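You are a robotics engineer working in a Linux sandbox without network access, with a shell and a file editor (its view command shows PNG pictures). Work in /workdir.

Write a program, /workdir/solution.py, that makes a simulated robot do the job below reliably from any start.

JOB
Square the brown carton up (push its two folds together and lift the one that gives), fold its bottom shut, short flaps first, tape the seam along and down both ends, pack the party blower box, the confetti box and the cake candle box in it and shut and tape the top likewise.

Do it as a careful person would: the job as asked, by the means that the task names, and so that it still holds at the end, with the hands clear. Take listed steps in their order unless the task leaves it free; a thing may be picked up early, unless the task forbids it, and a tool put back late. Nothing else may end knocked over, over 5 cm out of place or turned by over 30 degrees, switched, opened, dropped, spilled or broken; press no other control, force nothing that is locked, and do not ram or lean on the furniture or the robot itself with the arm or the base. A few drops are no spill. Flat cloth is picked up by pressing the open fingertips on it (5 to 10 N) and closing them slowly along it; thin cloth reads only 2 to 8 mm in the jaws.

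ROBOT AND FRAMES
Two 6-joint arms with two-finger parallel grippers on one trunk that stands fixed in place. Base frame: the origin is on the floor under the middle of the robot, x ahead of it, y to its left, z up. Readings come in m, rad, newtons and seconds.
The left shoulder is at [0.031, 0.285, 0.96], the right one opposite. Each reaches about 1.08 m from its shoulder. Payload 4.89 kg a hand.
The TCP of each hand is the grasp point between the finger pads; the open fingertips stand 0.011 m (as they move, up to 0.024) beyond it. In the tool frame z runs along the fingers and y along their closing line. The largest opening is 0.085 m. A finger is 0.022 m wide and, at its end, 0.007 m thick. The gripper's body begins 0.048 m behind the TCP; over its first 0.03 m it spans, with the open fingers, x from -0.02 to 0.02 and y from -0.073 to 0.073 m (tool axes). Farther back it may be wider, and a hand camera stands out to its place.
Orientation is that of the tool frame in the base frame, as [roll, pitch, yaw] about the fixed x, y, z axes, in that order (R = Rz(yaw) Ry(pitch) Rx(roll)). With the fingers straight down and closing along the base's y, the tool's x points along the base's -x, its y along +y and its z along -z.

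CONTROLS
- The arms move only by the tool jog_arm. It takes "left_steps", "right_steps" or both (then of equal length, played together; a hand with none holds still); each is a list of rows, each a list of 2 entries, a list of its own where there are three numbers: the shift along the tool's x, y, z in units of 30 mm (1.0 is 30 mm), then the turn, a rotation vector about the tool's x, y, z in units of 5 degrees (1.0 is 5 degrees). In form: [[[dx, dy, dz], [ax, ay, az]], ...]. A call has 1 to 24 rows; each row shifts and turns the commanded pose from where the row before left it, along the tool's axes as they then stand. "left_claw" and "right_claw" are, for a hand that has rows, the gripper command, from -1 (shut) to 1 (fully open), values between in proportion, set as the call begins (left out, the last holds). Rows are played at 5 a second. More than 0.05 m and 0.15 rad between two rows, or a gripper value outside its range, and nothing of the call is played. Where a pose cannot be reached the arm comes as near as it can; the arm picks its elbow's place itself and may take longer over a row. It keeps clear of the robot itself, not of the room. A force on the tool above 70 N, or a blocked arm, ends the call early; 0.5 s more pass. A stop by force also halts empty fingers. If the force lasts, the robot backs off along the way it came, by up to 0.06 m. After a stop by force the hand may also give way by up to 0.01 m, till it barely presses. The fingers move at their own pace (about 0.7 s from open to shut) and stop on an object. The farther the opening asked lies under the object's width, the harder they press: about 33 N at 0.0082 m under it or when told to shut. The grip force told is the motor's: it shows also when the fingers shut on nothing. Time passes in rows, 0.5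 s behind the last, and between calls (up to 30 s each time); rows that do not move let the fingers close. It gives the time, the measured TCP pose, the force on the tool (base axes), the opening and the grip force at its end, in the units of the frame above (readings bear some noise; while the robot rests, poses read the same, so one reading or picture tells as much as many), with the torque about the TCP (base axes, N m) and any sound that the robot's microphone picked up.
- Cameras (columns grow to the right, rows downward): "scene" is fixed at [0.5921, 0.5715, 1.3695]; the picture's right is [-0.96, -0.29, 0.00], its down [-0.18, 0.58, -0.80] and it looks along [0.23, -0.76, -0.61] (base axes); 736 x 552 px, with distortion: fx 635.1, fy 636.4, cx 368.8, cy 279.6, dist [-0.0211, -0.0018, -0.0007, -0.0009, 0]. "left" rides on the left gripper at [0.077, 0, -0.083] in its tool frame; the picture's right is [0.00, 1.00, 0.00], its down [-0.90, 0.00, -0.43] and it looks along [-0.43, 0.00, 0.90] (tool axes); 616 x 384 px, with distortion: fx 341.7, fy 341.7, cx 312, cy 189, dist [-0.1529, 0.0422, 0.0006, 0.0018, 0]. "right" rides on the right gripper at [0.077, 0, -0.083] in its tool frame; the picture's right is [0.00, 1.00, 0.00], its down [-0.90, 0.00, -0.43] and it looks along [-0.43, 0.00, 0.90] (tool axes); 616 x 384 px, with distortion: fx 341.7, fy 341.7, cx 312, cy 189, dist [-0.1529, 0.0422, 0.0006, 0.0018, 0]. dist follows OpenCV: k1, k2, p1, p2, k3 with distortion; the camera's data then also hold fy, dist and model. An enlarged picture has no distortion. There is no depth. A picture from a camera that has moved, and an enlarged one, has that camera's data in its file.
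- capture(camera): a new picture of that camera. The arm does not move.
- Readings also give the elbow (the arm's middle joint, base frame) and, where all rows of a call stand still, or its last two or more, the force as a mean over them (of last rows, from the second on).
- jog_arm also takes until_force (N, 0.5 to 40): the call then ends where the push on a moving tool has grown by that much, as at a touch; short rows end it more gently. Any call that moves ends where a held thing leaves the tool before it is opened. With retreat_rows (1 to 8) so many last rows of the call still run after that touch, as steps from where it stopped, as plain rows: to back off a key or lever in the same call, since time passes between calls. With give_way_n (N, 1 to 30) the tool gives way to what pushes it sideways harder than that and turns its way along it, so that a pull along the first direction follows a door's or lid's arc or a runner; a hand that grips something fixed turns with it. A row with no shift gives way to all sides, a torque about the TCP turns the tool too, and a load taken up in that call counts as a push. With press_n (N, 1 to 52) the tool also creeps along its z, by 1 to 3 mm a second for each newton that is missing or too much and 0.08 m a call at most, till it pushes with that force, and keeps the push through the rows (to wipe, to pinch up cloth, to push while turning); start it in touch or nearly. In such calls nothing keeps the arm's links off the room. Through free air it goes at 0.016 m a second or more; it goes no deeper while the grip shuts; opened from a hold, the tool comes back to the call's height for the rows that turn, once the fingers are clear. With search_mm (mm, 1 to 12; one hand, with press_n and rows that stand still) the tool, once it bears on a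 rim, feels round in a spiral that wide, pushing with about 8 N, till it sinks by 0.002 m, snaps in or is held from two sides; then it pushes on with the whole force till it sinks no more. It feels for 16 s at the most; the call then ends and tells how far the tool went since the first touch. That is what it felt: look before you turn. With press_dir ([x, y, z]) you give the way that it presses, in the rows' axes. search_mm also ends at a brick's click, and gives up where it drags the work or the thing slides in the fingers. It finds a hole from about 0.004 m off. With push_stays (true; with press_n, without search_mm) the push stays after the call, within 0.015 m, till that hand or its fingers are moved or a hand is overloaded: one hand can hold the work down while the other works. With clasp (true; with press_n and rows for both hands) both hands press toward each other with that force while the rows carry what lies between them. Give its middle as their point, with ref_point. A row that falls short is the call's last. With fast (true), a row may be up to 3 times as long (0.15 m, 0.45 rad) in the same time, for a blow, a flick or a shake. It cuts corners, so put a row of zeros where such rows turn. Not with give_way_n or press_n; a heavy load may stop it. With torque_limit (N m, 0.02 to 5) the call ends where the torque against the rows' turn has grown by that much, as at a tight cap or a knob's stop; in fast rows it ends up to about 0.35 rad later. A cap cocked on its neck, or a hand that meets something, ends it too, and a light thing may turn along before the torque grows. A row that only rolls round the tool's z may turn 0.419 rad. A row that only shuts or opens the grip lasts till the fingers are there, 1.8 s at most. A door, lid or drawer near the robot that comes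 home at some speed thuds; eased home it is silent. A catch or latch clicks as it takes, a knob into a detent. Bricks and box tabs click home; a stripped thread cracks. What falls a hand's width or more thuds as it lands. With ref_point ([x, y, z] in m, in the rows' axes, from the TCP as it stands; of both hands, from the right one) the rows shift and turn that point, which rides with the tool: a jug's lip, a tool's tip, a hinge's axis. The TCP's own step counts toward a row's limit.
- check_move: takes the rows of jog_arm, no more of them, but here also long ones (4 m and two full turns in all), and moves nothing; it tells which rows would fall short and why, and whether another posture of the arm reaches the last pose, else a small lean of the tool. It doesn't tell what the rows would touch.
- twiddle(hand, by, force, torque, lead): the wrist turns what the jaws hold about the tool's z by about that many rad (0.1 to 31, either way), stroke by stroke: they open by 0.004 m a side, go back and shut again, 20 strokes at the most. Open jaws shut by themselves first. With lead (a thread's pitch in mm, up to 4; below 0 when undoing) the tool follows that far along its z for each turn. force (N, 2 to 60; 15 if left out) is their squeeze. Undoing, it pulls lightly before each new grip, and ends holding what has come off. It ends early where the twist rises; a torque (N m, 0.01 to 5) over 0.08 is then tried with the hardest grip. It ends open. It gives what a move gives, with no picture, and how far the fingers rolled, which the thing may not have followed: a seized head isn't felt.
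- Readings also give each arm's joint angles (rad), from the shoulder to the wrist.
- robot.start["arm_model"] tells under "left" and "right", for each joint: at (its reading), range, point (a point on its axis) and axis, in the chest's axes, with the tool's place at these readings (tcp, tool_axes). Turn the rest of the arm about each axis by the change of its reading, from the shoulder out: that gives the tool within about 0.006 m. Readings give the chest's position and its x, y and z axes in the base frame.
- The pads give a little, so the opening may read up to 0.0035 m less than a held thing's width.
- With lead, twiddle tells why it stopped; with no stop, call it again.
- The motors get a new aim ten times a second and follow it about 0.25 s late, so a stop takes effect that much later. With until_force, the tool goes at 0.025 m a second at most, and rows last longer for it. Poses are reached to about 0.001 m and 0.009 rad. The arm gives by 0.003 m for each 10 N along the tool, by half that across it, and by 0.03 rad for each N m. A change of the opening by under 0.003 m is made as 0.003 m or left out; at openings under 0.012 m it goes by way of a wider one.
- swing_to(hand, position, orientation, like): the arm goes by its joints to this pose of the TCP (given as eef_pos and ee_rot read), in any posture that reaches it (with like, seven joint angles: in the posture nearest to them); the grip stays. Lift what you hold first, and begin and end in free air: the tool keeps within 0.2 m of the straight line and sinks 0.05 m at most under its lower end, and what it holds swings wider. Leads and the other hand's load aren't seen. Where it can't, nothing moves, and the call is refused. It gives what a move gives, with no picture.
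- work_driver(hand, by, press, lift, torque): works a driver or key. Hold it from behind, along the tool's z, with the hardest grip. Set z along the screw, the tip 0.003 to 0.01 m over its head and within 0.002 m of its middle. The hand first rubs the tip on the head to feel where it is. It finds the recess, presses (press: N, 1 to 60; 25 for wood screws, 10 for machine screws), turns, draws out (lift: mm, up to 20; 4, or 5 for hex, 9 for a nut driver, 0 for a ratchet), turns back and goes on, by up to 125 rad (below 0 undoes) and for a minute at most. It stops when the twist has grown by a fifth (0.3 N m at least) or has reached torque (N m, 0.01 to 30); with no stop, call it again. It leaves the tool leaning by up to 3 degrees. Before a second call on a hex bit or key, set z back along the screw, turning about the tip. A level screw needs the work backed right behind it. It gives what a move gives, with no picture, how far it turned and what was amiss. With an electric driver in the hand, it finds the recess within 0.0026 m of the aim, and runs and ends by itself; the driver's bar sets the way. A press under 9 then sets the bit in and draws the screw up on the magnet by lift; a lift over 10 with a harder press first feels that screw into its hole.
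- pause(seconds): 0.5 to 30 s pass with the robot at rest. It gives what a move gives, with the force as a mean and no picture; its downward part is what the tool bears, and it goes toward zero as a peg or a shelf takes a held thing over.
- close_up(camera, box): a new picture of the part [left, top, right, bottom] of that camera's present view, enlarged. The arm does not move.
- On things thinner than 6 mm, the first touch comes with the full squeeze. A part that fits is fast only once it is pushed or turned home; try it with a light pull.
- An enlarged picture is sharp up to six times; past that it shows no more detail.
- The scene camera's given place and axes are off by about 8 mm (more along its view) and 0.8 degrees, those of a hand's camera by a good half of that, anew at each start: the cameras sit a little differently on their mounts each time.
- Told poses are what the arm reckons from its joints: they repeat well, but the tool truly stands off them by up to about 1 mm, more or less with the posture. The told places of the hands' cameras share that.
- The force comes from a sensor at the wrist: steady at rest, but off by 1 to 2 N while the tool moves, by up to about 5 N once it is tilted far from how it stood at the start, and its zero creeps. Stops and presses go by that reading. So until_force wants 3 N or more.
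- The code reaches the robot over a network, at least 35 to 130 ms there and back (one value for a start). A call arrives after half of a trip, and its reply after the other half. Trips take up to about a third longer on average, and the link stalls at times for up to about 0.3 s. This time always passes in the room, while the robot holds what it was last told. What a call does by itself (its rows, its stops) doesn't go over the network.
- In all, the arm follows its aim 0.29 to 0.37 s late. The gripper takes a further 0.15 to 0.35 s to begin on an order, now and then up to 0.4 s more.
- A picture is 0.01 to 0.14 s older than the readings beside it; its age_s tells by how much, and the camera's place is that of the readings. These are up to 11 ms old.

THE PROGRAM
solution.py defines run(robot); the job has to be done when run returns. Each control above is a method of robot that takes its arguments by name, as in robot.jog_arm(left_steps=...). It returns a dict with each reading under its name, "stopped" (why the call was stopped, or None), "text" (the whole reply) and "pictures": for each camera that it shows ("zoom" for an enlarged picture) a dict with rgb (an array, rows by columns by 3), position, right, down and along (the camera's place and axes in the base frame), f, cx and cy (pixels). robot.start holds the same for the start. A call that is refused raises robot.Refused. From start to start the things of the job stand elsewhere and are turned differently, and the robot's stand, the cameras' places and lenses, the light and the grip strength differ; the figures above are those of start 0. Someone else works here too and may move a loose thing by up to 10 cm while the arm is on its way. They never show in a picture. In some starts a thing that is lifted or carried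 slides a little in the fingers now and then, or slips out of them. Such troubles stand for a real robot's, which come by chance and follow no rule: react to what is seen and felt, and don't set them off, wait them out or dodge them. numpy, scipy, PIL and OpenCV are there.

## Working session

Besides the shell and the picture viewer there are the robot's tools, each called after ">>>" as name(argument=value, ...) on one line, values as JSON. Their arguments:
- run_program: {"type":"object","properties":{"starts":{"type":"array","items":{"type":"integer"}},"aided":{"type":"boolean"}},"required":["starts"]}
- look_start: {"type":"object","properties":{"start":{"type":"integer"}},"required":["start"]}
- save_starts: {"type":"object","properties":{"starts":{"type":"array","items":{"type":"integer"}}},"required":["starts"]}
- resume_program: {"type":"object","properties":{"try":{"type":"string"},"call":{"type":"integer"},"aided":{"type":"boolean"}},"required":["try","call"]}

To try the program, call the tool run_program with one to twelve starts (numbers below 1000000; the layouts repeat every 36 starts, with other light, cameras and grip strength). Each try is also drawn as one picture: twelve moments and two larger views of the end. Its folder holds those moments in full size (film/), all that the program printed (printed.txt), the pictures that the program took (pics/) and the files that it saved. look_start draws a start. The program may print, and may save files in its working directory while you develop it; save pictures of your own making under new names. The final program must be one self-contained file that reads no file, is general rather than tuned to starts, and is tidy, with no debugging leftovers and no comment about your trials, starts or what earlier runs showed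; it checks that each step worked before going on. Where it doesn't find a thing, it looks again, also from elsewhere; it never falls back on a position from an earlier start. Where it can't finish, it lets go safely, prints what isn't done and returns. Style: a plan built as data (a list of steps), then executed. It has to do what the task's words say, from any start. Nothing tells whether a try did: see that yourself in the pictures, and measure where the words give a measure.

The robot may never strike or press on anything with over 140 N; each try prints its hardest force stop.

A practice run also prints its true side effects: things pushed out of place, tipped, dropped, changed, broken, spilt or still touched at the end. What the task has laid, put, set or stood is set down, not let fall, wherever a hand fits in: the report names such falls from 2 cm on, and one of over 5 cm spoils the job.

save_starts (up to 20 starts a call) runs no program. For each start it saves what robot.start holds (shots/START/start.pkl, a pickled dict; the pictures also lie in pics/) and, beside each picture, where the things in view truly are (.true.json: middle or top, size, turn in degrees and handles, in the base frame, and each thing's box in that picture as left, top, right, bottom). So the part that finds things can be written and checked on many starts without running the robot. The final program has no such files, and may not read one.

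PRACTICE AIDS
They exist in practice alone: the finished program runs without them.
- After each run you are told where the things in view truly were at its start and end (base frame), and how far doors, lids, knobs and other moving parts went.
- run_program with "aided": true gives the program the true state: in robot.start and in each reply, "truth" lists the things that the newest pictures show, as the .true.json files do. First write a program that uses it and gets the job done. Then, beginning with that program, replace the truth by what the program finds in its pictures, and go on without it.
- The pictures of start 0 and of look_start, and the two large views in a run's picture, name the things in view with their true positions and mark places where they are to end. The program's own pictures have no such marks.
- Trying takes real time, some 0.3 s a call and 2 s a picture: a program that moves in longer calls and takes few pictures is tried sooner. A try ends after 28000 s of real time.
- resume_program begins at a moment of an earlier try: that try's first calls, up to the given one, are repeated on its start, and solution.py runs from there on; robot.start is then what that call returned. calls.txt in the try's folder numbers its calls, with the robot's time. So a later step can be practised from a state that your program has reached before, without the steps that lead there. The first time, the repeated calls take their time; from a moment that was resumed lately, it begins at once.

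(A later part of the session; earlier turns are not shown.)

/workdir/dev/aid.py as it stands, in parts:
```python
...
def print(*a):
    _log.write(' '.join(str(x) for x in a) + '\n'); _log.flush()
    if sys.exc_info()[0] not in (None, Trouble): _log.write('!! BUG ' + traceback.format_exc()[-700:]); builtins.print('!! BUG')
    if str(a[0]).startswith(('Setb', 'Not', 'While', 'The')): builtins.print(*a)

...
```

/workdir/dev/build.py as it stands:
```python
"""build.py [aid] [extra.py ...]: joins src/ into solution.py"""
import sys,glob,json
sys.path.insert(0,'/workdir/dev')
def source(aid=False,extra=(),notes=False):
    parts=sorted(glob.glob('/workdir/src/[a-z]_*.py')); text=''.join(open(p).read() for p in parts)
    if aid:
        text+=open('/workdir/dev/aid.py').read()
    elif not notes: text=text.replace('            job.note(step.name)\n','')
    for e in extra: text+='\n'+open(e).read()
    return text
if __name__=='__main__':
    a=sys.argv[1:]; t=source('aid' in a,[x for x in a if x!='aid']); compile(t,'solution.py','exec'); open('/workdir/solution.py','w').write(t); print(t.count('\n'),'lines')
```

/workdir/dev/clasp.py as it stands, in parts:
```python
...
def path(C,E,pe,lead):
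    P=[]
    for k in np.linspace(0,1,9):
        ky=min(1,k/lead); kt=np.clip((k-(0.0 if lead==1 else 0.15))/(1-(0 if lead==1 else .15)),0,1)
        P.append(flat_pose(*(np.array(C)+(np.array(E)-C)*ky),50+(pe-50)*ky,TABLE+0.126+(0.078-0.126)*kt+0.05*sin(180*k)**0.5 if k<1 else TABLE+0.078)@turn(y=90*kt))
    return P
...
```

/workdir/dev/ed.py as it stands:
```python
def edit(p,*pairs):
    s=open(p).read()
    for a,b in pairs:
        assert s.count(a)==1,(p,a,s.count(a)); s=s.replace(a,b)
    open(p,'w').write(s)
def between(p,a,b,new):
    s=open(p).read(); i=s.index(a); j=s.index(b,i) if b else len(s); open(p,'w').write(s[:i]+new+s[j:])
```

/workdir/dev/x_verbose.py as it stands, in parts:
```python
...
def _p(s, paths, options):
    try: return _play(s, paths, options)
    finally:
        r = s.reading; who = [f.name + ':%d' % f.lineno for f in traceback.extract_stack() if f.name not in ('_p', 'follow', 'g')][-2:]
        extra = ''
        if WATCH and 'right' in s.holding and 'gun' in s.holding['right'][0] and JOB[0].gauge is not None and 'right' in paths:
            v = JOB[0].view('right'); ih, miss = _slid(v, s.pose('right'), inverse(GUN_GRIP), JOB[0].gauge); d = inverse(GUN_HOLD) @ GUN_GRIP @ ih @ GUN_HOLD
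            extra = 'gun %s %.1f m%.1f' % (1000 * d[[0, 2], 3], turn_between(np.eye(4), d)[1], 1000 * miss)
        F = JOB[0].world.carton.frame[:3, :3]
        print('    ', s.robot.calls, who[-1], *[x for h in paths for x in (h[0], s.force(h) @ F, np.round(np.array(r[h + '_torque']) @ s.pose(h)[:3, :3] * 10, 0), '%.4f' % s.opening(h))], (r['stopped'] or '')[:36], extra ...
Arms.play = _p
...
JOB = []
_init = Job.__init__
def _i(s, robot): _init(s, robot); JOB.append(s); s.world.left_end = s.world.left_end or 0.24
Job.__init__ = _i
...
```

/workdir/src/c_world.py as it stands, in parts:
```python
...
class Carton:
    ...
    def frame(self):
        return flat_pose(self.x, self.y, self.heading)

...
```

>>> run_program(starts=[1061,1038,1039,1040,1041,1012,1015,1017,1021,1032,1037,1042], aided=true)

```text
start 1061: the program ran to its end; ended at 6 s after 4 calls; force stops 0; side effects: none; picture: runs/058_start1061/film.png
truly, at the start (base frame, m): brown carton middle [0.816, -0.034, 0.742], turned -105.0 degrees; party blower box middle [0.802, 0.274, 0.768], turned -158.0 degrees; brown carton inside top [0.773, -0.022, 0.818], turned -105.0 degrees; confetti box middle [0.839, 0.187, 0.767], turned -154.0 degrees; cake candle box middle [0.764, 0.362, 0.763], turned -158.0 degrees; brown carton back bottom flap middle [0.691, -0.156, 0.751], turned to 0.0 degrees (shut 90.0, open 0.0); brown carton right bottom flap middle [0.686, -0.191, 0.744], turned to -0.0 degrees (shut 90.0, open 0.0); brown carton right wall middle [0.768, -0.213, 0.744], turned to 2.0 degrees (shut 90.0, open 0.0); brown carton back wall middle [0.777, -0.178, 0.751], turned to 178.0 degrees (shut 90.0, open 0.0); brown carton right top flap middle [0.85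, -0.234, 0.744], turned to -0.0 degrees (shut 90.0, open 0.0); brown carton front bottom flap middle [0.73, -0.011, 0.742], turned to 0.0 degrees (shut 90.0, open 0.0); brown carton back top flap middle [0.863, -0.201, 0.751], turned to 0.0 degrees (shut 90.0, open 0.0); order board middle [0.802, 0.274, 0.745], turned -157.0 degrees; brown carton left bottom flap middle [0.743, 0.022, 0.748], turned to 0.0 degrees (shut 90.0, open 0.0); brown carton left wall middle [0.825, 0.0, 0.748], turned to 2.0 degrees (shut 90.0, open 0.0); brown carton front top flap middle [0.902, -0.056, 0.742], turned to 0.0 degrees (shut 90.0, open 0.0)
truly, at the end (base frame, m): brown carton middle [0.816, -0.034, 0.742], turned -105.0 degrees; party blower box middle [0.802, 0.274, 0.768], turned -158.0 degrees; brown carton inside top [0.773, -0.022, 0.818], turned -105.0 degrees; confetti box middle [0.839, 0.187, 0.767], turned -154.0 degrees; cake candle box middle [0.764, 0.362, 0.763], turned -158.0 degrees; order board middle [0.802, 0.274, 0.745], turned -157.0 degrees
truly, parts that move: brown carton back bottom flap turns from 90 (shut) to 0 (open) degrees: 0 at the start, 0 to 0 on the way, 0 at the end; brown carton right bottom flap turns from 90 (shut) to 0 (open) degrees: -0 at the start, -0 to -0 on the way, -0 at the end; brown carton right wall turns from 90 (shut) to 0 (open) degrees: 2 at the start, 2 to 2 on the way, 2 at the end; brown carton back wall turns from 90 (shut) to 0 (open) degrees: 178 at the start, 178 to 178 on the way, 178 at the end; brown carton right top flap turns from 90 (shut) to 0 (open) degrees: -0 at the start, -0 to -0 on the way, -0 at the end; brown carton front bottom flap turns from 90 (shut) to 0 (open) degrees: 0 at the start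, 0 to 0 on the way, 0 at the end; brown carton back top flap turns from 90 (shut) to 0 (open) degrees: 0 at the start, 0 to 0 on the way, 0 at the end; brown carton left bottom flap turns from 90 (shut) to 0 (open) degrees: 0 at the start, 0 to 0 on the way, 0 at the end
!! BUG
Setback while trying to lay the flat carton ready: 'NoneType' object has no attribute 'frame'.
!! BUG
While letting go: 'NoneType' object has no attribute 'frame'.
!! BUG
While letting go: 'NoneType' object has no attribute 'frame'.
!! BUG
While letting go: 'NoneType' object has no attribute 'frame'.
!! BUG
Not done: lay the flat carton ready; square the carton up; stand it up, bottom on top; make it stay square; fold the bottom's short flaps; fold the bottom's long flaps; tape the bottom; put the tape gun back after the bottom; check the bottom's tape; tip the carton on its side; stand it on its bottom; spread the long flaps; pack the party blower box; pack the confetti box; pack the cake candle box; fold the top's short flaps; fold the top's long flaps; tape the top; put the tape gun back after the top; check the top's tape; take the hands away.

start 1038: the program ran to its end; ended at 7 s after 4 calls; force stops 0; side effects: none; picture: runs/058_start1038/film.png
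truly, at the start (base frame, m): brown carton middle [0.878, -0.123, 0.742], turned -103.0 degrees; party blower box middle [0.81, 0.206, 0.768], turned -32.0 degrees; brown carton inside top [0.834, -0.113, 0.818], turned -103.0 degrees; confetti box middle [0.857, 0.288, 0.767], turned -28.0 degrees; cake candle box middle [0.762, 0.124, 0.763], turned -32.0 degrees; brown carton back bottom flap middle [0.758, -0.25, 0.751], turned to 0.0 degrees (shut 90.0, open 0.0); brown carton right bottom flap middle [0.755, -0.285, 0.744], turned to -0.0 degrees (shut 90.0, open 0.0); brown carton front bottom flap middle [0.791, -0.104, 0.742], turned to 0.0 degrees (shut 90.0, open 0.0); brown carton back wall middle [0.845, -0.269, 0.751], turned to 178.0 degrees (shut 90.0, open 0.0); brown carton left bottom flap middle [0.802, -0.07, 0.748], turned to 0.0 degrees (shut 90.0, open 0.0); order board middle [0.81, 0.206, 0.745], turned -30.0 degrees; brown carton left wall middle [0.885, -0.089, 0.748], turned to 2.0 degrees (shut 90.0, open 0.0); brown carton back top flap middle [0.932, -0.289, 0.751], turned to 0.0 degrees (shut 90.0, open 0.0)
truly, at the end (base frame, m): brown carton middle [0.878, -0.123, 0.742], turned -103.0 degrees; party blower box middle [0.81, 0.206, 0.768], turned -32.0 degrees; brown carton inside top [0.834, -0.113, 0.818], turned -103.0 degrees; confetti box middle [0.857, 0.288, 0.767], turned -28.0 degrees; cake candle box middle [0.762, 0.124, 0.763], turned -32.0 degrees; order board middle [0.81, 0.206, 0.745], turned -30.0 degrees
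truly, parts that move: brown carton back bottom flap turns from 90 (shut) to 0 (open) degrees: 0 at the start, 0 to 0 on the way, 0 at the end; brown carton right bottom flap turns from 90 (shut) to 0 (open) degrees: -0 at the start, -0 to -0 on the way, -0 at the end; brown carton front bottom flap turns from 90 (shut) to 0 (open) degrees: 0 at the start, 0 to 0 on the way, 0 at the end; brown carton back wall turns from 90 (shut) to 0 (open) degrees: 178 at the start, 178 to 178 on the way, 178 at the end; brown carton left bottom flap turns from 90 (shut) to 0 (open) degrees: 0 at the start, 0 to 0 on the way, 0 at the end; brown carton left wall turns from 90 (shut) to 0 (open) degrees: 2 at the start, 2 to 2 on the way, 2 at the end; brown carton back top flap turns from 90 (shut) to 0 (open) degrees: 0 at the start, 0 to 0 on the way, 0 at the end
!! BUG
Setback while trying to lay the flat carton ready: 'NoneType' object has no attribute 'frame'.
!! BUG
While letting go: 'NoneType' object has no attribute 'frame'.
!! BUG
While letting go: 'NoneType' object has no attribute 'frame'.
!! BUG
While letting go: 'NoneType' object has no attribute 'frame'.
!! BUG
Not done: lay the flat carton ready; square the carton up; stand it up, bottom on top; make it stay square; fold the bottom's short flaps; fold the bottom's long flaps; tape the bottom; put the tape gun back after the bottom; check the bottom's tape; tip the carton on its side; stand it on its bottom; spread the long flaps; pack the party blower box; pack the confetti box; pack the cake candle box; fold the top's short flaps; fold the top's long flaps; tape the top; put the tape gun back after the top; check the top's tape; take the hands away.

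start 1039: the program ran to its end; ended at 6 s after 4 calls; force stops 0; side effects: none; picture: runs/058_start1039/film.png
truly, at the start (base frame, m): brown carton middle [0.78, -0.185, 0.742], turned -90.0 degrees; party blower box middle [0.719, 0.09, 0.768], turned -176.0 degrees; brown carton inside top [0.735, -0.185, 0.818], turned -90.0 degrees; confetti box middle [0.728, -0.005, 0.767], turned -172.0 degrees; cake candle box middle [0.71, 0.185, 0.763], turned -176.0 degrees; brown carton back bottom flap middle [0.691, -0.335, 0.751], turned to 0.0 degrees (shut 90.0, open 0.0); brown carton right bottom flap middle [0.695, -0.37, 0.744], turned to -0.0 degrees (shut 90.0, open 0.0); brown carton front bottom flap middle [0.691, -0.185, 0.742], turned to 0.0 degrees (shut 90.0, open 0.0); brown carton back wall middle [0.78, -0.335, 0.751], turned to 178.0 degrees (shut 90.0, open 0.0); brown carton left bottom flap middle [0.695, -0.15, 0.748], turned to 0.0 degrees (shut 90.0, open 0.0); brown carton right wall middle [0.78, -0.37, 0.744], turned to 2.0 degrees (shut 90.0, open 0.0); order board middle [0.719, 0.09, 0.745], turned -174.0 degrees; brown carton left wall middle [0.78, -0.15, 0.748], turned to 2.0 degrees (shut 90.0, open 0.0); brown carton back top flap middle [0.869, -0.335, 0.751], turned to 0.0 degrees (shut 90.0, open 0.0); brown carton right top flap middle [0.865, -0.37, 0.744], turned to -0.0 degrees (shut 90.0, open 0.0); brown carton front top flap middle [0.869, -0.185, 0.742], turned to 0.0 degrees (shut 90.0, open 0.0)
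truly, at the end (base frame, m): brown carton middle [0.78, -0.185, 0.742], turned -90.0 degrees; party blower box middle [0.719, 0.09, 0.768], turned -176.0 degrees; brown carton inside top [0.735, -0.185, 0.818], turned -90.0 degrees; confetti box middle [0.728, -0.005, 0.767], turned -172.0 degrees; cake candle box middle [0.71, 0.185, 0.763], turned -176.0 degrees; order board middle [0.719, 0.09, 0.745], turned -174.0 degrees
truly, parts that move: brown carton back bottom flap turns from 90 (shut) to 0 (open) degrees: 0 at the start, 0 to 0 on the way, 0 at the end; brown carton right bottom flap turns from 90 (shut) to 0 (open) degrees: -0 at the start, -0 to -0 on the way, -0 at the end; brown carton front bottom flap turns from 90 (shut) to 0 (open) degrees: 0 at the start, 0 to 0 on the way, 0 at the end; brown carton back wall turns from 90 (shut) to 0 (open) degrees: 178 at the start, 178 to 178 on the way, 178 at the end; brown carton left bottom flap turns from 90 (shut) to 0 (open) degrees: 0 at the start, 0 to 0 on the way, 0 at the end; brown carton right wall turns from 90 (shut) to 0 (open) degrees: 2 at the start, 2 to 2 on the way, 2 at the end; brown carton left wall turns from 90 (shut) to 0 (open) degrees: 2 at the start, 2 to 2 on the way, 2 at the end; brown carton back top flap turns from 90 (shut) to 0 (open) degrees: 0 at the start, 0 to 0 on the way, 0 at the end
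!! BUG
Setback while trying to lay the flat carton ready: 'NoneType' object has no attribute 'frame'.
!! BUG
While letting go: 'NoneType' object has no attribute 'frame'.
!! BUG
While letting go: 'NoneType' object has no attribute 'frame'.
!! BUG
While letting go: 'NoneType' object has no attribute 'frame'.
!! BUG
Not done: lay the flat carton ready; square the carton up; stand it up, bottom on top; make it stay square; fold the bottom's short flaps; fold the bottom's long flaps; tape the bottom; put the tape gun back after the bottom; check the bottom's tape; tip the carton on its side; stand it on its bottom; spread the long flaps; pack the party blower box; pack the confetti box; pack the cake candle box; fold the top's short flaps; fold the top's long flaps; tape the top; put the tape gun back after the top; check the top's tape; take the hands away.

start 1040: the program ran to its end; ended at 6 s after 4 calls; force stops 0; side effects: none; picture: runs/058_start1040/film.png
truly, at the start (base frame, m): brown carton middle [0.764, -0.204, 0.742], turned -79.0 degrees; party blower box middle [0.756, 0.086, 0.768], turned 4.0 degrees; brown carton inside top [0.721, -0.213, 0.818], turned -79.0 degrees; confetti box middle [0.747, 0.181, 0.767], turned 8.0 degrees; cake candle box middle [0.765, -0.009, 0.763], turned 4.0 degrees; brown carton back bottom flap middle [0.707, -0.369, 0.751], turned to 0.0 degrees (shut 90.0, open 0.0); brown carton back wall middle [0.794, -0.351, 0.751], turned to 178.0 degrees (shut 90.0, open 0.0); brown carton front bottom flap middle [0.677, -0.222, 0.742], turned to 0.0 degrees (shut 90.0, open 0.0); brown carton left bottom flap middle [0.674, -0.187, 0.748], turned to 0.0 degrees (shut 90.0, open 0.0); brown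 carton back top flap middle [0.881, -0.334, 0.751], turned to 0.0 degrees (shut 90.0, open 0.0); order board middle [0.756, 0.086, 0.745], turned 5.0 degrees; red tape gun middle [0.819, -0.594, 0.769], turned -13.0 degrees; brown carton left wall middle [0.757, -0.17, 0.748], turned to 2.0 degrees (shut 90.0, open 0.0); brown carton front top flap middle [0.851, -0.187, 0.742], turned to 0.0 degrees (shut 90.0, open 0.0); brown carton left top flap middle [0.841, -0.153, 0.748], turned to 0.0 degrees (shut 90.0, open 0.0)
truly, at the end (base frame, m): brown carton middle [0.764, -0.204, 0.742], turned -79.0 degrees; party blower box middle [0.756, 0.086, 0.768], turned 4.0 degrees; brown carton inside top [0.721, -0.213, 0.818], turned -79.0 degrees; confetti box middle [0.747, 0.181, 0.767], turned 8.0 degrees; cake candle box middle [0.765, -0.009, 0.763], turned 4.0 degrees; order board middle [0.756, 0.086, 0.745], turned 5.0 degrees; brown carton left bottom flap middle [0.674, -0.187, 0.748], turned to 0.0 degrees (shut 90.0, open 0.0); brown carton left wall middle [0.757, -0.17, 0.748], turned to 2.0 degrees (shut 90.0, open 0.0)
truly, parts that move: brown carton back bottom flap turns from 90 (shut) to 0 (open) degrees: 0 at the start, 0 to 0 on the way, 0 at the end; brown carton back wall turns from 90 (shut) to 0 (open) degrees: 178 at the start, 178 to 178 on the way, 178 at the end; brown carton front bottom flap turns from 90 (shut) to 0 (open) degrees: 0 at the start, 0 to 0 on the way, 0 at the end; brown carton left bottom flap turns from 90 (shut) to 0 (open) degrees: 0 at the start, 0 to 0 on the way, 0 at the end; brown carton back top flap turns from 90 (shut) to 0 (open) degrees: 0 at the start, 0 to 0 on the way, 0 at the end; brown carton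 left wall turns from 90 (shut) to 0 (open) degrees: 2 at the start, 2 to 2 on the way, 2 at the end; brown carton front top flap turns from 90 (shut) to 0 (open) degrees: 0 at the start, 0 to 0 on the way, 0 at the end; brown carton left top flap turns from 90 (shut) to 0 (open) degrees: 0 at the start, 0 to 0 on the way, 0 at the end
!! BUG
Setback while trying to lay the flat carton ready: 'NoneType' object has no attribute 'frame'.
!! BUG
While letting go: 'NoneType' object has no attribute 'frame'.
!! BUG
While letting go: 'NoneType' object has no attribute 'frame'.
!! BUG
While letting go: 'NoneType' object has no attribute 'frame'.
!! BUG
Not done: lay the flat carton ready; square the carton up; stand it up, bottom on top; make it stay square; fold the bottom's short flaps; fold the bottom's long flaps; tape the bottom; put the tape gun back after the bottom; check the bottom's tape; tip the carton on its side; stand it on its bottom; spread the long flaps; pack the party blower box; pack the confetti box; pack the cake candle box; fold the top's short flaps; fold the top's long flaps; tape the top; put the tape gun back after the top; check the top's tape; take the hands away.

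start 1041: the program ran to its end; ended at 5 s after 4 calls; force stops 0; side effects: none; picture: runs/058_start1041/film.png
truly, at the start (base frame, m): party blower box middle [0.86, 0.258, 0.768], turned 70.0 degrees; brown carton inside top [0.8, -0.022, 0.818], turned -83.0 degrees; confetti box middle [0.77, 0.287, 0.767], turned 74.0 degrees; cake candle box middle [0.95, 0.228, 0.763], turned 70.0 degrees; order board middle [0.86, 0.258, 0.745], turned 72.0 degrees; brown carton back bottom flap middle [0.774, -0.176, 0.751], turned to 0.0 degrees (shut 90.0, open 0.0); brown carton right bottom flap middle [0.782, -0.211, 0.744], turned to -0.0 degrees (shut 90.0, open 0.0)
truly, at the end (base frame, m): party blower box middle [0.86, 0.258, 0.768], turned 70.0 degrees; brown carton inside top [0.8, -0.022, 0.818], turned -83.0 degrees; confetti box middle [0.77, 0.287, 0.767], turned 74.0 degrees; cake candle box middle [0.95, 0.228, 0.763], turned 70.0 degrees; order board middle [0.86, 0.258, 0.745], turned 72.0 degrees
truly, parts that move: brown carton back bottom flap turns from 90 (shut) to 0 (open) degrees: 0 at the start, 0 to 0 on the way, 0 at the end; brown carton right bottom flap turns from 90 (shut) to 0 (open) degrees: -0 at the start, -0 to -0 on the way, -0 at the end
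!! BUG
Setback while trying to lay the flat carton ready: 'NoneType' object has no attribute 'frame'.
!! BUG
While letting go: 'NoneType' object has no attribute 'frame'.
!! BUG
While letting go: 'NoneType' object has no attribute 'frame'.
!! BUG
While letting go: 'NoneType' object has no attribute 'frame'.
!! BUG
Not done: lay the flat carton ready; square the carton up; stand it up, bottom on top; make it stay square; fold the bottom's short flaps; fold the bottom's long flaps; tape the bottom; put the tape gun back after the bottom; check the bottom's tape; tip the carton on its side; stand it on its bottom; spread the long flaps; pack the party blower box; pack the confetti box; pack the cake candle box; fold the top's short flaps; fold the top's long flaps; tape the top; put the tape gun back after the top; check the top's tape; take the hands away.

start 1012: the program ran to its end; ended at 6 s after 4 calls; force stops 0; side effects: none; picture: runs/058_start1012/film.png
truly, at the start (base frame, m): brown carton middle [0.72, -0.092, 0.742], turned -95.0 degrees; party blower box middle [0.798, 0.199, 0.768], turned -10.0 degrees; brown carton inside top [0.675, -0.088, 0.818], turned -95.0 degrees; confetti box middle [0.811, 0.293, 0.767], turned -6.0 degrees; cake candle box middle [0.784, 0.104, 0.763], turned -10.0 degrees; brown carton back bottom flap middle [0.619, -0.234, 0.751], turned to 0.0 degrees (shut 90.0, open 0.0); brown carton right bottom flap middle [0.62, -0.269, 0.744], turned to -0.0 degrees (shut 90.0, open 0.0); brown carton back wall middle [0.708, -0.241, 0.751], turned to 178.0 degrees (shut 90.0, open 0.0); brown carton right wall middle [0.705, -0.276, 0.744], turned to 2.0 degrees (shut 90.0, open 0.0); brown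 carton back top flap middle [0.796, -0.248, 0.751], turned to 0.0 degrees (shut 90.0, open 0.0); brown carton right top flap middle [0.789, -0.283, 0.744], turned to -0.0 degrees (shut 90.0, open 0.0); order board middle [0.798, 0.199, 0.745], turned -8.0 degrees; brown carton front bottom flap middle [0.631, -0.084, 0.742], turned to 0.0 degrees (shut 90.0, open 0.0); brown carton left bottom flap middle [0.638, -0.05, 0.748], turned to 0.0 degrees (shut 90.0, open 0.0); brown carton left wall middle [0.723, -0.057, 0.748], turned to 2.0 degrees (shut 90.0, open 0.0); red tape gun middle [0.77, -0.507, 0.769], turned 14.0 degrees
truly, at the end (base frame, m): brown carton middle [0.72, -0.092, 0.742], turned -95.0 degrees; party blower box middle [0.798, 0.199, 0.768], turned -10.0 degrees; brown carton inside top [0.675, -0.088, 0.818], turned -95.0 degrees; confetti box middle [0.811, 0.293, 0.767], turned -6.0 degrees; cake candle box middle [0.784, 0.104, 0.763], turned -10.0 degrees; order board middle [0.798, 0.199, 0.745], turned -8.0 degrees
truly, parts that move: brown carton back bottom flap turns from 90 (shut) to 0 (open) degrees: 0 at the start, 0 to 0 on the way, 0 at the end; brown carton right bottom flap turns from 90 (shut) to 0 (open) degrees: -0 at the start, -0 to -0 on the way, -0 at the end; brown carton back wall turns from 90 (shut) to 0 (open) degrees: 178 at the start, 178 to 178 on the way, 178 at the end; brown carton right wall turns from 90 (shut) to 0 (open) degrees: 2 at the start, 2 to 2 on the way, 2 at the end; brown carton back top flap turns from 90 (shut) to 0 (open) degrees: 0 at the start, 0 to 0 on the way, 0 at the end; brown carton right top flap turns from 90 (shut) to 0 (open) degrees: -0 at the start, -0 to -0 on the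 way, -0 at the end; brown carton front bottom flap turns from 90 (shut) to 0 (open) degrees: 0 at the start, 0 to 0 on the way, 0 at the end; brown carton left bottom flap turns from 90 (shut) to 0 (open) degrees: 0 at the start, 0 to 0 on the way, 0 at the end
!! BUG
Setback while trying to lay the flat carton ready: 'NoneType' object has no attribute 'frame'.
!! BUG
While letting go: 'NoneType' object has no attribute 'frame'.
!! BUG
While letting go: 'NoneType' object has no attribute 'frame'.
!! BUG
While letting go: 'NoneType' object has no attribute 'frame'.
!! BUG
Not done: lay the flat carton ready; square the carton up; stand it up, bottom on top; make it stay square; fold the bottom's short flaps; fold the bottom's long flaps; tape the bottom; put the tape gun back after the bottom; check the bottom's tape; tip the carton on its side; stand it on its bottom; spread the long flaps; pack the party blower box; pack the confetti box; pack the cake candle box; fold the top's short flaps; fold the top's long flaps; tape the top; put the tape gun back after the top; check the top's tape; take the hands away.

start 1015: the program ran to its end; ended at 4 s after 4 calls; force stops 0; side effects: none; picture: runs/058_start1015/film.png
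truly, at the start (base frame, m): brown carton middle [0.78, -0.235, 0.742], turned -90.0 degrees; party blower box middle [0.721, 0.067, 0.768], turned -157.0 degrees; brown carton inside top [0.735, -0.235, 0.818], turned -90.0 degrees; confetti box middle [0.76, -0.02, 0.767], turned -154.0 degrees; cake candle box middle [0.682, 0.154, 0.763], turned -157.0 degrees; order board middle [0.721, 0.067, 0.745], turned -156.0 degrees; brown carton back bottom flap middle [0.691, -0.385, 0.751], turned to 0.0 degrees (shut 90.0, open 0.0); brown carton back wall middle [0.78, -0.385, 0.751], turned to 178.0 degrees (shut 90.0, open 0.0); brown carton front bottom flap middle [0.691, -0.235, 0.742], turned to 0.0 degrees (shut 90.0, open 0.0); red tape gun middle [0.791, -0.63, 0.769], turned 0.0 degrees; brown carton back top flap middle [0.869, -0.385, 0.751], turned to 0.0 degrees (shut 90.0, open 0.0); brown carton left bottom flap middle [0.695, -0.2, 0.748], turned to 0.0 degrees (shut 90.0, open 0.0); brown carton left wall middle [0.78, -0.2, 0.748], turned to 2.0 degrees (shut 90.0, open 0.0)
truly, at the end (base frame, m): brown carton middle [0.78, -0.235, 0.742], turned -90.0 degrees; party blower box middle [0.721, 0.067, 0.768], turned -157.0 degrees; brown carton inside top [0.735, -0.235, 0.818], turned -90.0 degrees; confetti box middle [0.76, -0.02, 0.767], turned -154.0 degrees; cake candle box middle [0.682, 0.154, 0.763], turned -157.0 degrees; order board middle [0.721, 0.067, 0.745], turned -156.0 degrees; brown carton left bottom flap middle [0.695, -0.2, 0.748], turned to 0.0 degrees (shut 90.0, open 0.0); brown carton back bottom flap middle [0.691, -0.385, 0.751], turned to 0.0 degrees (shut 90.0, open 0.0)
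truly, parts that move: brown carton back bottom flap turns from 90 (shut) to 0 (open) degrees: 0 at the start, 0 to 0 on the way, 0 at the end; brown carton back wall turns from 90 (shut) to 0 (open) degrees: 178 at the start, 178 to 178 on the way, 178 at the end; brown carton front bottom flap turns from 90 (shut) to 0 (open) degrees: 0 at the start, 0 to 0 on the way, 0 at the end; brown carton back top flap turns from 90 (shut) to 0 (open) degrees: 0 at the start, 0 to 0 on the way, 0 at the end; brown carton left bottom flap turns from 90 (shut) to 0 (open) degrees: 0 at the start, 0 to 0 on the way, 0 at the end; brown carton left wall turns from 90 (shut) to 0 (open) degrees: 2 at the start, 2 to 2 on the way, 2 at the end
!! BUG
Setback while trying to lay the flat carton ready: 'NoneType' object has no attribute 'frame'.
!! BUG
While letting go: 'NoneType' object has no attribute 'frame'.
!! BUG
While letting go: 'NoneType' object has no attribute 'frame'.
!! BUG
While letting go: 'NoneType' object has no attribute 'frame'.
!! BUG
Not done: lay the flat carton ready; square the carton up; stand it up, bottom on top; make it stay square; fold the bottom's short flaps; fold the bottom's long flaps; tape the bottom; put the tape gun back after the bottom; check the bottom's tape; tip the carton on its side; stand it on its bottom; spread the long flaps; pack the party blower box; pack the confetti box; pack the cake candle box; fold the top's short flaps; fold the top's long flaps; tape the top; put the tape gun back after the top; check the top's tape; take the hands away.

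start 1017: the program ran to its end; ended at 6 s after 4 calls; force stops 0; side effects: none; picture: runs/058_start1017/film.png
truly, at the start (base frame, m): brown carton middle [0.78, -0.185, 0.742], turned -90.0 degrees; party blower box middle [0.714, 0.096, 0.768], turned -5.0 degrees; brown carton inside top [0.735, -0.185, 0.818], turned -90.0 degrees; confetti box middle [0.719, 0.191, 0.767], turned -1.0 degrees; cake candle box middle [0.709, 0.001, 0.763], turned -5.0 degrees; brown carton back bottom flap middle [0.691, -0.335, 0.751], turned to 0.0 degrees (shut 90.0, open 0.0); brown carton right bottom flap middle [0.695, -0.37, 0.744], turned to -0.0 degrees (shut 90.0, open 0.0); brown carton back wall middle [0.78, -0.335, 0.751], turned to 178.0 degrees (shut 90.0, open 0.0); brown carton right wall middle [0.78, -0.371, 0.744], turned to 2.0 degrees (shut 90.0, open 0.0); order board middle [0.714, 0.096, 0.745], turned -3.0 degrees; brown carton back top flap middle [0.869, -0.335, 0.751], turned to 0.0 degrees (shut 90.0, open 0.0); brown carton front bottom flap middle [0.691, -0.185, 0.742], turned to 0.0 degrees (shut 90.0, open 0.0); brown carton right top flap middle [0.865, -0.37, 0.744], turned to -0.0 degrees (shut 90.0, open 0.0); brown carton left bottom flap middle [0.695, -0.15, 0.748], turned to 0.0 degrees (shut 90.0, open 0.0); brown carton left wall middle [0.78, -0.15, 0.748], turned to 2.0 degrees (shut 90.0, open 0.0); red tape gun middle [0.79, -0.58, 0.769], turned 0.0 degrees
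truly, at the end (base frame, m): brown carton middle [0.78, -0.185, 0.742], turned -90.0 degrees; party blower box middle [0.714, 0.096, 0.768], turned -5.0 degrees; brown carton inside top [0.735, -0.185, 0.818], turned -90.0 degrees; confetti box middle [0.719, 0.191, 0.767], turned -1.0 degrees; cake candle box middle [0.709, 0.001, 0.763], turned -5.0 degrees; order board middle [0.714, 0.096, 0.745], turned -3.0 degrees; brown carton left bottom flap middle [0.695, -0.15, 0.748], turned to 0.0 degrees (shut 90.0, open 0.0)
truly, parts that move: brown carton back bottom flap turns from 90 (shut) to 0 (open) degrees: 0 at the start, 0 to 0 on the way, 0 at the end; brown carton right bottom flap turns from 90 (shut) to 0 (open) degrees: -0 at the start, -0 to -0 on the way, -0 at the end; brown carton back wall turns from 90 (shut) to 0 (open) degrees: 178 at the start, 178 to 178 on the way, 178 at the end; brown carton right wall turns from 90 (shut) to 0 (open) degrees: 2 at the start, 2 to 2 on the way, 2 at the end; brown carton back top flap turns from 90 (shut) to 0 (open) degrees: 0 at the start, 0 to 0 on the way, 0 at the end; brown carton front bottom flap turns from 90 (shut) to 0 (open) degrees: 0 at the start, 0 to 0 on the way, 0 at the end; brown carton right top flap turns from 90 (shut) to 0 (open) degrees: -0 at the start, -0 to -0 on the way, -0 at the end; brown carton left bottom flap turns from 90 (shut) to 0 (open) degrees: 0 at the start, 0 to 0 on the way, 0 at the end
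!! BUG
Setback while trying to lay the flat carton ready: 'NoneType' object has no attribute 'frame'.
!! BUG
While letting go: 'NoneType' object has no attribute 'frame'.
!! BUG
While letting go: 'NoneType' object has no attribute 'frame'.
!! BUG
While letting go: 'NoneType' object has no attribute 'frame'.
!! BUG
Not done: lay the flat carton ready; square the carton up; stand it up, bottom on top; make it stay square; fold the bottom's short flaps; fold the bottom's long flaps; tape the bottom; put the tape gun back after the bottom; check the bottom's tape; tip the carton on its side; stand it on its bottom; spread the long flaps; pack the party blower box; pack the confetti box; pack the cake candle box; fold the top's short flaps; fold the top's long flaps; tape the top; put the tape gun back after the top; check the top's tape; take the hands away.

start 1021: the program ran to its end; ended at 6 s after 4 calls; force stops 0; side effects: none; picture: runs/058_start1021/film.png
truly, at the start (base frame, m): brown carton middle [0.825, -0.058, 0.742], turned -93.0 degrees; party blower box middle [0.752, 0.279, 0.768], turned 153.0 degrees; brown carton inside top [0.78, -0.056, 0.818], turned -93.0 degrees; confetti box middle [0.712, 0.193, 0.767], turned 157.0 degrees; cake candle box middle [0.793, 0.365, 0.763], turned 153.0 degrees; brown carton back bottom flap middle [0.728, -0.203, 0.751], turned to 0.0 degrees (shut 90.0, open 0.0); brown carton right bottom flap middle [0.73, -0.238, 0.744], turned to -0.0 degrees (shut 90.0, open 0.0); order board middle [0.752, 0.279, 0.745], turned 155.0 degrees; brown carton front bottom flap middle [0.736, -0.053, 0.742], turned to 0.0 degrees (shut 90.0, open 0.0); brown carton back wall middle [0.817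, -0.208, 0.751], turned to 178.0 degrees (shut 90.0, open 0.0); brown carton right wall middle [0.815, -0.243, 0.744], turned to 2.0 degrees (shut 90.0, open 0.0); brown carton left bottom flap middle [0.742, -0.019, 0.748], turned to 0.0 degrees (shut 90.0, open 0.0); brown carton left wall middle [0.826, -0.023, 0.748], turned to 2.0 degrees (shut 90.0, open 0.0); brown carton back top flap middle [0.905, -0.213, 0.751], turned to 0.0 degrees (shut 90.0, open 0.0); brown carton right top flap middle [0.899, -0.247, 0.744], turned to -0.0 degrees (shut 90.0, open 0.0); red tape gun middle [0.791, -0.43, 0.769], turned 0.0 degrees
truly, at the end (base frame, m): brown carton middle [0.825, -0.058, 0.742], turned -93.0 degrees; party blower box middle [0.752, 0.279, 0.768], turned 153.0 degrees; brown carton inside top [0.78, -0.056, 0.818], turned -93.0 degrees; confetti box middle [0.712, 0.193, 0.767], turned 157.0 degrees; cake candle box middle [0.793, 0.365, 0.763], turned 153.0 degrees; order board middle [0.752, 0.279, 0.745], turned 155.0 degrees
truly, parts that move: brown carton back bottom flap turns from 90 (shut) to 0 (open) degrees: 0 at the start, 0 to 0 on the way, 0 at the end; brown carton right bottom flap turns from 90 (shut) to 0 (open) degrees: -0 at the start, -0 to -0 on the way, -0 at the end; brown carton front bottom flap turns from 90 (shut) to 0 (open) degrees: 0 at the start, 0 to 0 on the way, 0 at the end; brown carton back wall turns from 90 (shut) to 0 (open) degrees: 178 at the start, 178 to 178 on the way, 178 at the end; brown carton right wall turns from 90 (shut) to 0 (open) degrees: 2 at the start, 2 to 2 on the way, 2 at the end; brown carton left bottom flap turns from 90 (shut) to 0 (open) degrees: 0 at the start, 0 to 0 on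 the way, 0 at the end; brown carton left wall turns from 90 (shut) to 0 (open) degrees: 2 at the start, 2 to 2 on the way, 2 at the end; brown carton back top flap turns from 90 (shut) to 0 (open) degrees: 0 at the start, 0 to 0 on the way, 0 at the end
!! BUG
Setback while trying to lay the flat carton ready: 'NoneType' object has no attribute 'frame'.
!! BUG
While letting go: 'NoneType' object has no attribute 'frame'.
!! BUG
While letting go: 'NoneType' object has no attribute 'frame'.
!! BUG
While letting go: 'NoneType' object has no attribute 'frame'.
!! BUG
Not done: lay the flat carton ready; square the carton up; stand it up, bottom on top; make it stay square; fold the bottom's short flaps; fold the bottom's long flaps; tape the bottom; put the tape gun back after the bottom; check the bottom's tape; tip the carton on its side; stand it on its bottom; spread the long flaps; pack the party blower box; pack the confetti box; pack the cake candle box; fold the top's short flaps; fold the top's long flaps; tape the top; put the tape gun back after the top; check the top's tape; take the hands away.

start 1032: the program ran to its end; ended at 5 s after 4 calls; force stops 0; side effects: none; picture: runs/058_start1032/film.png
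truly, at the start (base frame, m): brown carton middle [0.823, -0.202, 0.742], turned -115.0 degrees; party blower box middle [0.806, 0.138, 0.768], turned -56.0 degrees; brown carton inside top [0.783, -0.183, 0.818], turned -115.0 degrees; confetti box middle [0.884, 0.193, 0.767], turned -52.0 degrees; cake candle box middle [0.729, 0.083, 0.763], turned -56.0 degrees; brown carton right bottom flap middle [0.668, -0.334, 0.744], turned to -0.0 degrees (shut 90.0, open 0.0); brown carton back bottom flap middle [0.679, -0.301, 0.751], turned to 0.0 degrees (shut 90.0, open 0.0); order board middle [0.806, 0.138, 0.745], turned -55.0 degrees; brown carton right wall middle [0.745, -0.37, 0.744], turned to 2.0 degrees (shut 90.0, open 0.0); brown carton back wall middle [0.76, -0.338, 0.751], turned to 178.0 degrees (shut 90.0, open 0.0); brown carton right top flap middle [0.822, -0.406, 0.744], turned to -0.0 degrees (shut 90.0, open 0.0); brown carton back top flap middle [0.841, -0.375, 0.751], turned to 0.0 degrees (shut 90.0, open 0.0); brown carton front bottom flap middle [0.742, -0.165, 0.742], turned to 0.0 degrees (shut 90.0, open 0.0); red tape gun middle [0.805, -0.551, 0.769], turned 2.0 degrees; brown carton left bottom flap middle [0.761, -0.134, 0.748], turned to 0.0 degrees (shut 90.0, open 0.0); brown carton left wall middle [0.838, -0.17, 0.748], turned to 2.0 degrees (shut 90.0, open 0.0)
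truly, at the end (base frame, m): brown carton middle [0.823, -0.202, 0.742], turned -115.0 degrees; party blower box middle [0.806, 0.138, 0.768], turned -56.0 degrees; brown carton inside top [0.783, -0.183, 0.818], turned -115.0 degrees; confetti box middle [0.884, 0.193, 0.767], turned -52.0 degrees; cake candle box middle [0.729, 0.083, 0.763], turned -56.0 degrees; order board middle [0.806, 0.138, 0.745], turned -55.0 degrees; brown carton left bottom flap middle [0.761, -0.134, 0.748], turned to 0.0 degrees (shut 90.0, open 0.0); brown carton front bottom flap middle [0.742, -0.165, 0.742], turned to 0.0 degrees (shut 90.0, open 0.0)
truly, parts that move: brown carton right bottom flap turns from 90 (shut) to 0 (open) degrees: -0 at the start, -0 to -0 on the way, -0 at the end; brown carton back bottom flap turns from 90 (shut) to 0 (open) degrees: 0 at the start, 0 to 0 on the way, 0 at the end; brown carton right wall turns from 90 (shut) to 0 (open) degrees: 2 at the start, 2 to 2 on the way, 2 at the end; brown carton back wall turns from 90 (shut) to 0 (open) degrees: 178 at the start, 178 to 178 on the way, 178 at the end; brown carton right top flap turns from 90 (shut) to 0 (open) degrees: -0 at the start, -0 to -0 on the way, -0 at the end; brown carton back top flap turns from 90 (shut) to 0 (open) degrees: 0 at the start, 0 to 0 on the way, 0 at the end; brown carton front bottom flap turns from 90 (shut) to 0 (open) degrees: 0 at the start, 0 to 0 on the way, 0 at the end; brown carton left bottom flap turns from 90 (shut) to 0 (open) degrees: 0 at the start, 0 to 0 on the way, 0 at the end
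!! BUG
Setback while trying to lay the flat carton ready: 'NoneType' object has no attribute 'frame'.
!! BUG
While letting go: 'NoneType' object has no attribute 'frame'.
!! BUG
While letting go: 'NoneType' object has no attribute 'frame'.
!! BUG
While letting go: 'NoneType' object has no attribute 'frame'.
!! BUG
Not done: lay the flat carton ready; square the carton up; stand it up, bottom on top; make it stay square; fold the bottom's short flaps; fold the bottom's long flaps; tape the bottom; put the tape gun back after the bottom; check the bottom's tape; tip the carton on its side; stand it on its bottom; spread the long flaps; pack the party blower box; pack the confetti box; pack the cake candle box; fold the top's short flaps; fold the top's long flaps; tape the top; put the tape gun back after the top; check the top's tape; take the hands away.

start 1037: the program ran to its end; ended at 6 s after 4 calls; force stops 0; side effects: none; picture: runs/058_start1037/film.png
truly, at the start (base frame, m): brown carton middle [0.88, -0.235, 0.742], turned -90.0 degrees; party blower box middle [0.877, 0.044, 0.768], turned -110.0 degrees; brown carton inside top [0.835, -0.235, 0.818], turned -90.0 degrees; confetti box middle [0.967, 0.015, 0.767], turned -106.0 degrees; cake candle box middle [0.787, 0.073, 0.763], turned -110.0 degrees; brown carton back bottom flap middle [0.791, -0.385, 0.751], turned to 0.0 degrees (shut 90.0, open 0.0); brown carton front bottom flap middle [0.791, -0.235, 0.742], turned to 0.0 degrees (shut 90.0, open 0.0); brown carton left bottom flap middle [0.795, -0.2, 0.748], turned to 0.0 degrees (shut 90.0, open 0.0); brown carton right bottom flap middle [0.795, -0.42, 0.744], turned to -0.0 degrees (shut 90.0, open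 0.0); brown carton back wall middle [0.88, -0.385, 0.751], turned to 178.0 degrees (shut 90.0, open 0.0); brown carton left wall middle [0.88, -0.2, 0.748], turned to 2.0 degrees (shut 90.0, open 0.0)
truly, at the end (base frame, m): brown carton middle [0.88, -0.235, 0.742], turned -90.0 degrees; party blower box middle [0.877, 0.044, 0.768], turned -110.0 degrees; brown carton inside top [0.835, -0.235, 0.818], turned -90.0 degrees; confetti box middle [0.967, 0.015, 0.767], turned -106.0 degrees; cake candle box middle [0.787, 0.073, 0.763], turned -110.0 degrees
truly, parts that move: brown carton back bottom flap turns from 90 (shut) to 0 (open) degrees: 0 at the start, 0 to 0 on the way, 0 at the end; brown carton front bottom flap turns from 90 (shut) to 0 (open) degrees: 0 at the start, 0 to 0 on the way, 0 at the end; brown carton left bottom flap turns from 90 (shut) to 0 (open) degrees: 0 at the start, 0 to 0 on the way, 0 at the end; brown carton right bottom flap turns from 90 (shut) to 0 (open) degrees: -0 at the start, -0 to -0 on the way, -0 at the end; brown carton back wall turns from 90 (shut) to 0 (open) degrees: 178 at the start, 178 to 178 on the way, 178 at the end; brown carton left wall turns from 90 (shut) to 0 (open) degrees: 2 at the start, 2 to 2 on the way, 2 at the end
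!! BUG
Setback while trying to lay the flat carton ready: 'NoneType' object has no attribute 'frame'.
!! BUG
While letting go: 'NoneType' object has no attribute 'frame'.
!! BUG
While letting go: 'NoneType' object has no attribute 'frame'.
!! BUG
While letting go: 'NoneType' object has no attribute 'frame'.
!! BUG
Not done: lay the flat carton ready; square the carton up; stand it up, bottom on top; make it stay square; fold the bottom's short flaps; fold the bottom's long flaps; tape the bottom; put the tape gun back after the bottom; check the bottom's tape; tip the carton on its side; stand it on its bottom; spread the long flaps; pack the party blower box; pack the confetti box; pack the cake candle box; fold the top's short flaps; fold the top's long flaps; tape the top; put the tape gun back after the top; check the top's tape; take the hands away.

start 1042: the program ran to its end; ended at 7 s after 4 calls; force stops 0; side effects: none; picture: runs/058_start1042/film.png
truly, at the start (base frame, m): brown carton middle [0.797, -0.113, 0.742], turned -97.0 degrees; party blower box middle [0.784, 0.196, 0.768], turned -25.0 degrees; brown carton inside top [0.753, -0.107, 0.818], turned -97.0 degrees; confetti box middle [0.821, 0.283, 0.767], turned -21.0 degrees; cake candle box middle [0.746, 0.109, 0.763], turned -25.0 degrees; brown carton back bottom flap middle [0.69, -0.25, 0.751], turned to 0.0 degrees (shut 90.0, open 0.0); order board middle [0.784, 0.196, 0.745], turned -23.0 degrees; brown carton right bottom flap middle [0.689, -0.285, 0.744], turned to -0.0 degrees (shut 90.0, open 0.0); brown carton back wall middle [0.778, -0.261, 0.751], turned to 178.0 degrees (shut 90.0, open 0.0); brown carton front bottom flap middle [0.709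, -0.101, 0.742], turned to 0.0 degrees (shut 90.0, open 0.0); brown carton left bottom flap middle [0.718, -0.067, 0.748], turned to 0.0 degrees (shut 90.0, open 0.0); brown carton right wall middle [0.774, -0.296, 0.744], turned to 2.0 degrees (shut 90.0, open 0.0); brown carton left wall middle [0.802, -0.078, 0.748], turned to 2.0 degrees (shut 90.0, open 0.0); brown carton back top flap middle [0.866, -0.273, 0.751], turned to 0.0 degrees (shut 90.0, open 0.0); brown carton right top flap middle [0.858, -0.307, 0.744], turned to -0.0 degrees (shut 90.0, open 0.0); brown carton front top flap middle [0.886, -0.124, 0.742], turned to 0.0 degrees (shut 90.0, open 0.0)
truly, at the end (base frame, m): brown carton middle [0.797, -0.113, 0.742], turned -97.0 degrees; party blower box middle [0.784, 0.196, 0.768], turned -25.0 degrees; brown carton inside top [0.753, -0.107, 0.818], turned -97.0 degrees; confetti box middle [0.821, 0.283, 0.767], turned -21.0 degrees; cake candle box middle [0.746, 0.109, 0.763], turned -25.0 degrees; order board middle [0.784, 0.196, 0.745], turned -23.0 degrees
truly, parts that move: brown carton back bottom flap turns from 90 (shut) to 0 (open) degrees: 0 at the start, 0 to 0 on the way, 0 at the end; brown carton right bottom flap turns from 90 (shut) to 0 (open) degrees: -0 at the start, -0 to -0 on the way, -0 at the end; brown carton back wall turns from 90 (shut) to 0 (open) degrees: 178 at the start, 178 to 178 on the way, 178 at the end; brown carton front bottom flap turns from 90 (shut) to 0 (open) degrees: 0 at the start, 0 to 0 on the way, 0 at the end; brown carton left bottom flap turns from 90 (shut) to 0 (open) degrees: 0 at the start, 0 to 0 on the way, 0 at the end; brown carton right wall turns from 90 (shut) to 0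 (open) degrees: 2 at the start, 2 to 2 on the way, 2 at the end; brown carton left wall turns from 90 (shut) to 0 (open) degrees: 2 at the start, 2 to 2 on the way, 2 at the end; brown carton back top flap turns from 90 (shut) to 0 (open) degrees: 0 at the start, 0 to 0 on the way, 0 at the end
!! BUG
Setback while trying to lay the flat carton ready: 'NoneType' object has no attribute 'frame'.
!! BUG
While letting go: 'NoneType' object has no attribute 'frame'.
!! BUG
While letting go: 'NoneType' object has no attribute 'frame'.
!! BUG
While letting go: 'NoneType' object has no attribute 'frame'.
!! BUG
Not done: lay the flat carton ready; square the carton up; stand it up, bottom on top; make it stay square; fold the bottom's short flaps; fold the bottom's long flaps; tape the bottom; put the tape gun back after the bottom; check the bottom's tape; tip the carton on its side; stand it on its bottom; spread the long flaps; pack the party blower box; pack the confetti box; pack the cake candle box; fold the top's short flaps; fold the top's long flaps; tape the top; put the tape gun back after the top; check the top's tape; take the hands away.
```

```bash
cd /workdir && python3 - <<'EOF'
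import sys; sys.path.insert(0,'dev')
from ed import *
edit('dev/x_verbose.py',("F = JOB[0].world.carton.frame[:3, :3]","F = JOB[0].world.carton.frame[:3, :3] if JOB[0].world.carton else np.eye(3)"),("; s.world.left_end = s.world.left_end or 0.24",""),("print('    ', s.robot.calls","print('    ~', s.robot.calls"))
EOF
cat > dev/brief.sh <<'EOF'
# brief.sh RUN: setbacks and oddities of each try of a run
for d in /workdir/runs/$1_*; do echo "== ${d##*/} $(tail -1 $d/log.txt | cut -c1-60) $(grep '^#' $d/log.txt | tail -1 | grep -o 't=.*')"; grep -E "^(Setb|While|!! BUG|   gaps|   !! call|  !! truth)" $d/log.txt | cut -c1-170; done
EOF
python3 dev/build.py aid dev/x_verbose.py
```

```text
1918 lines
```

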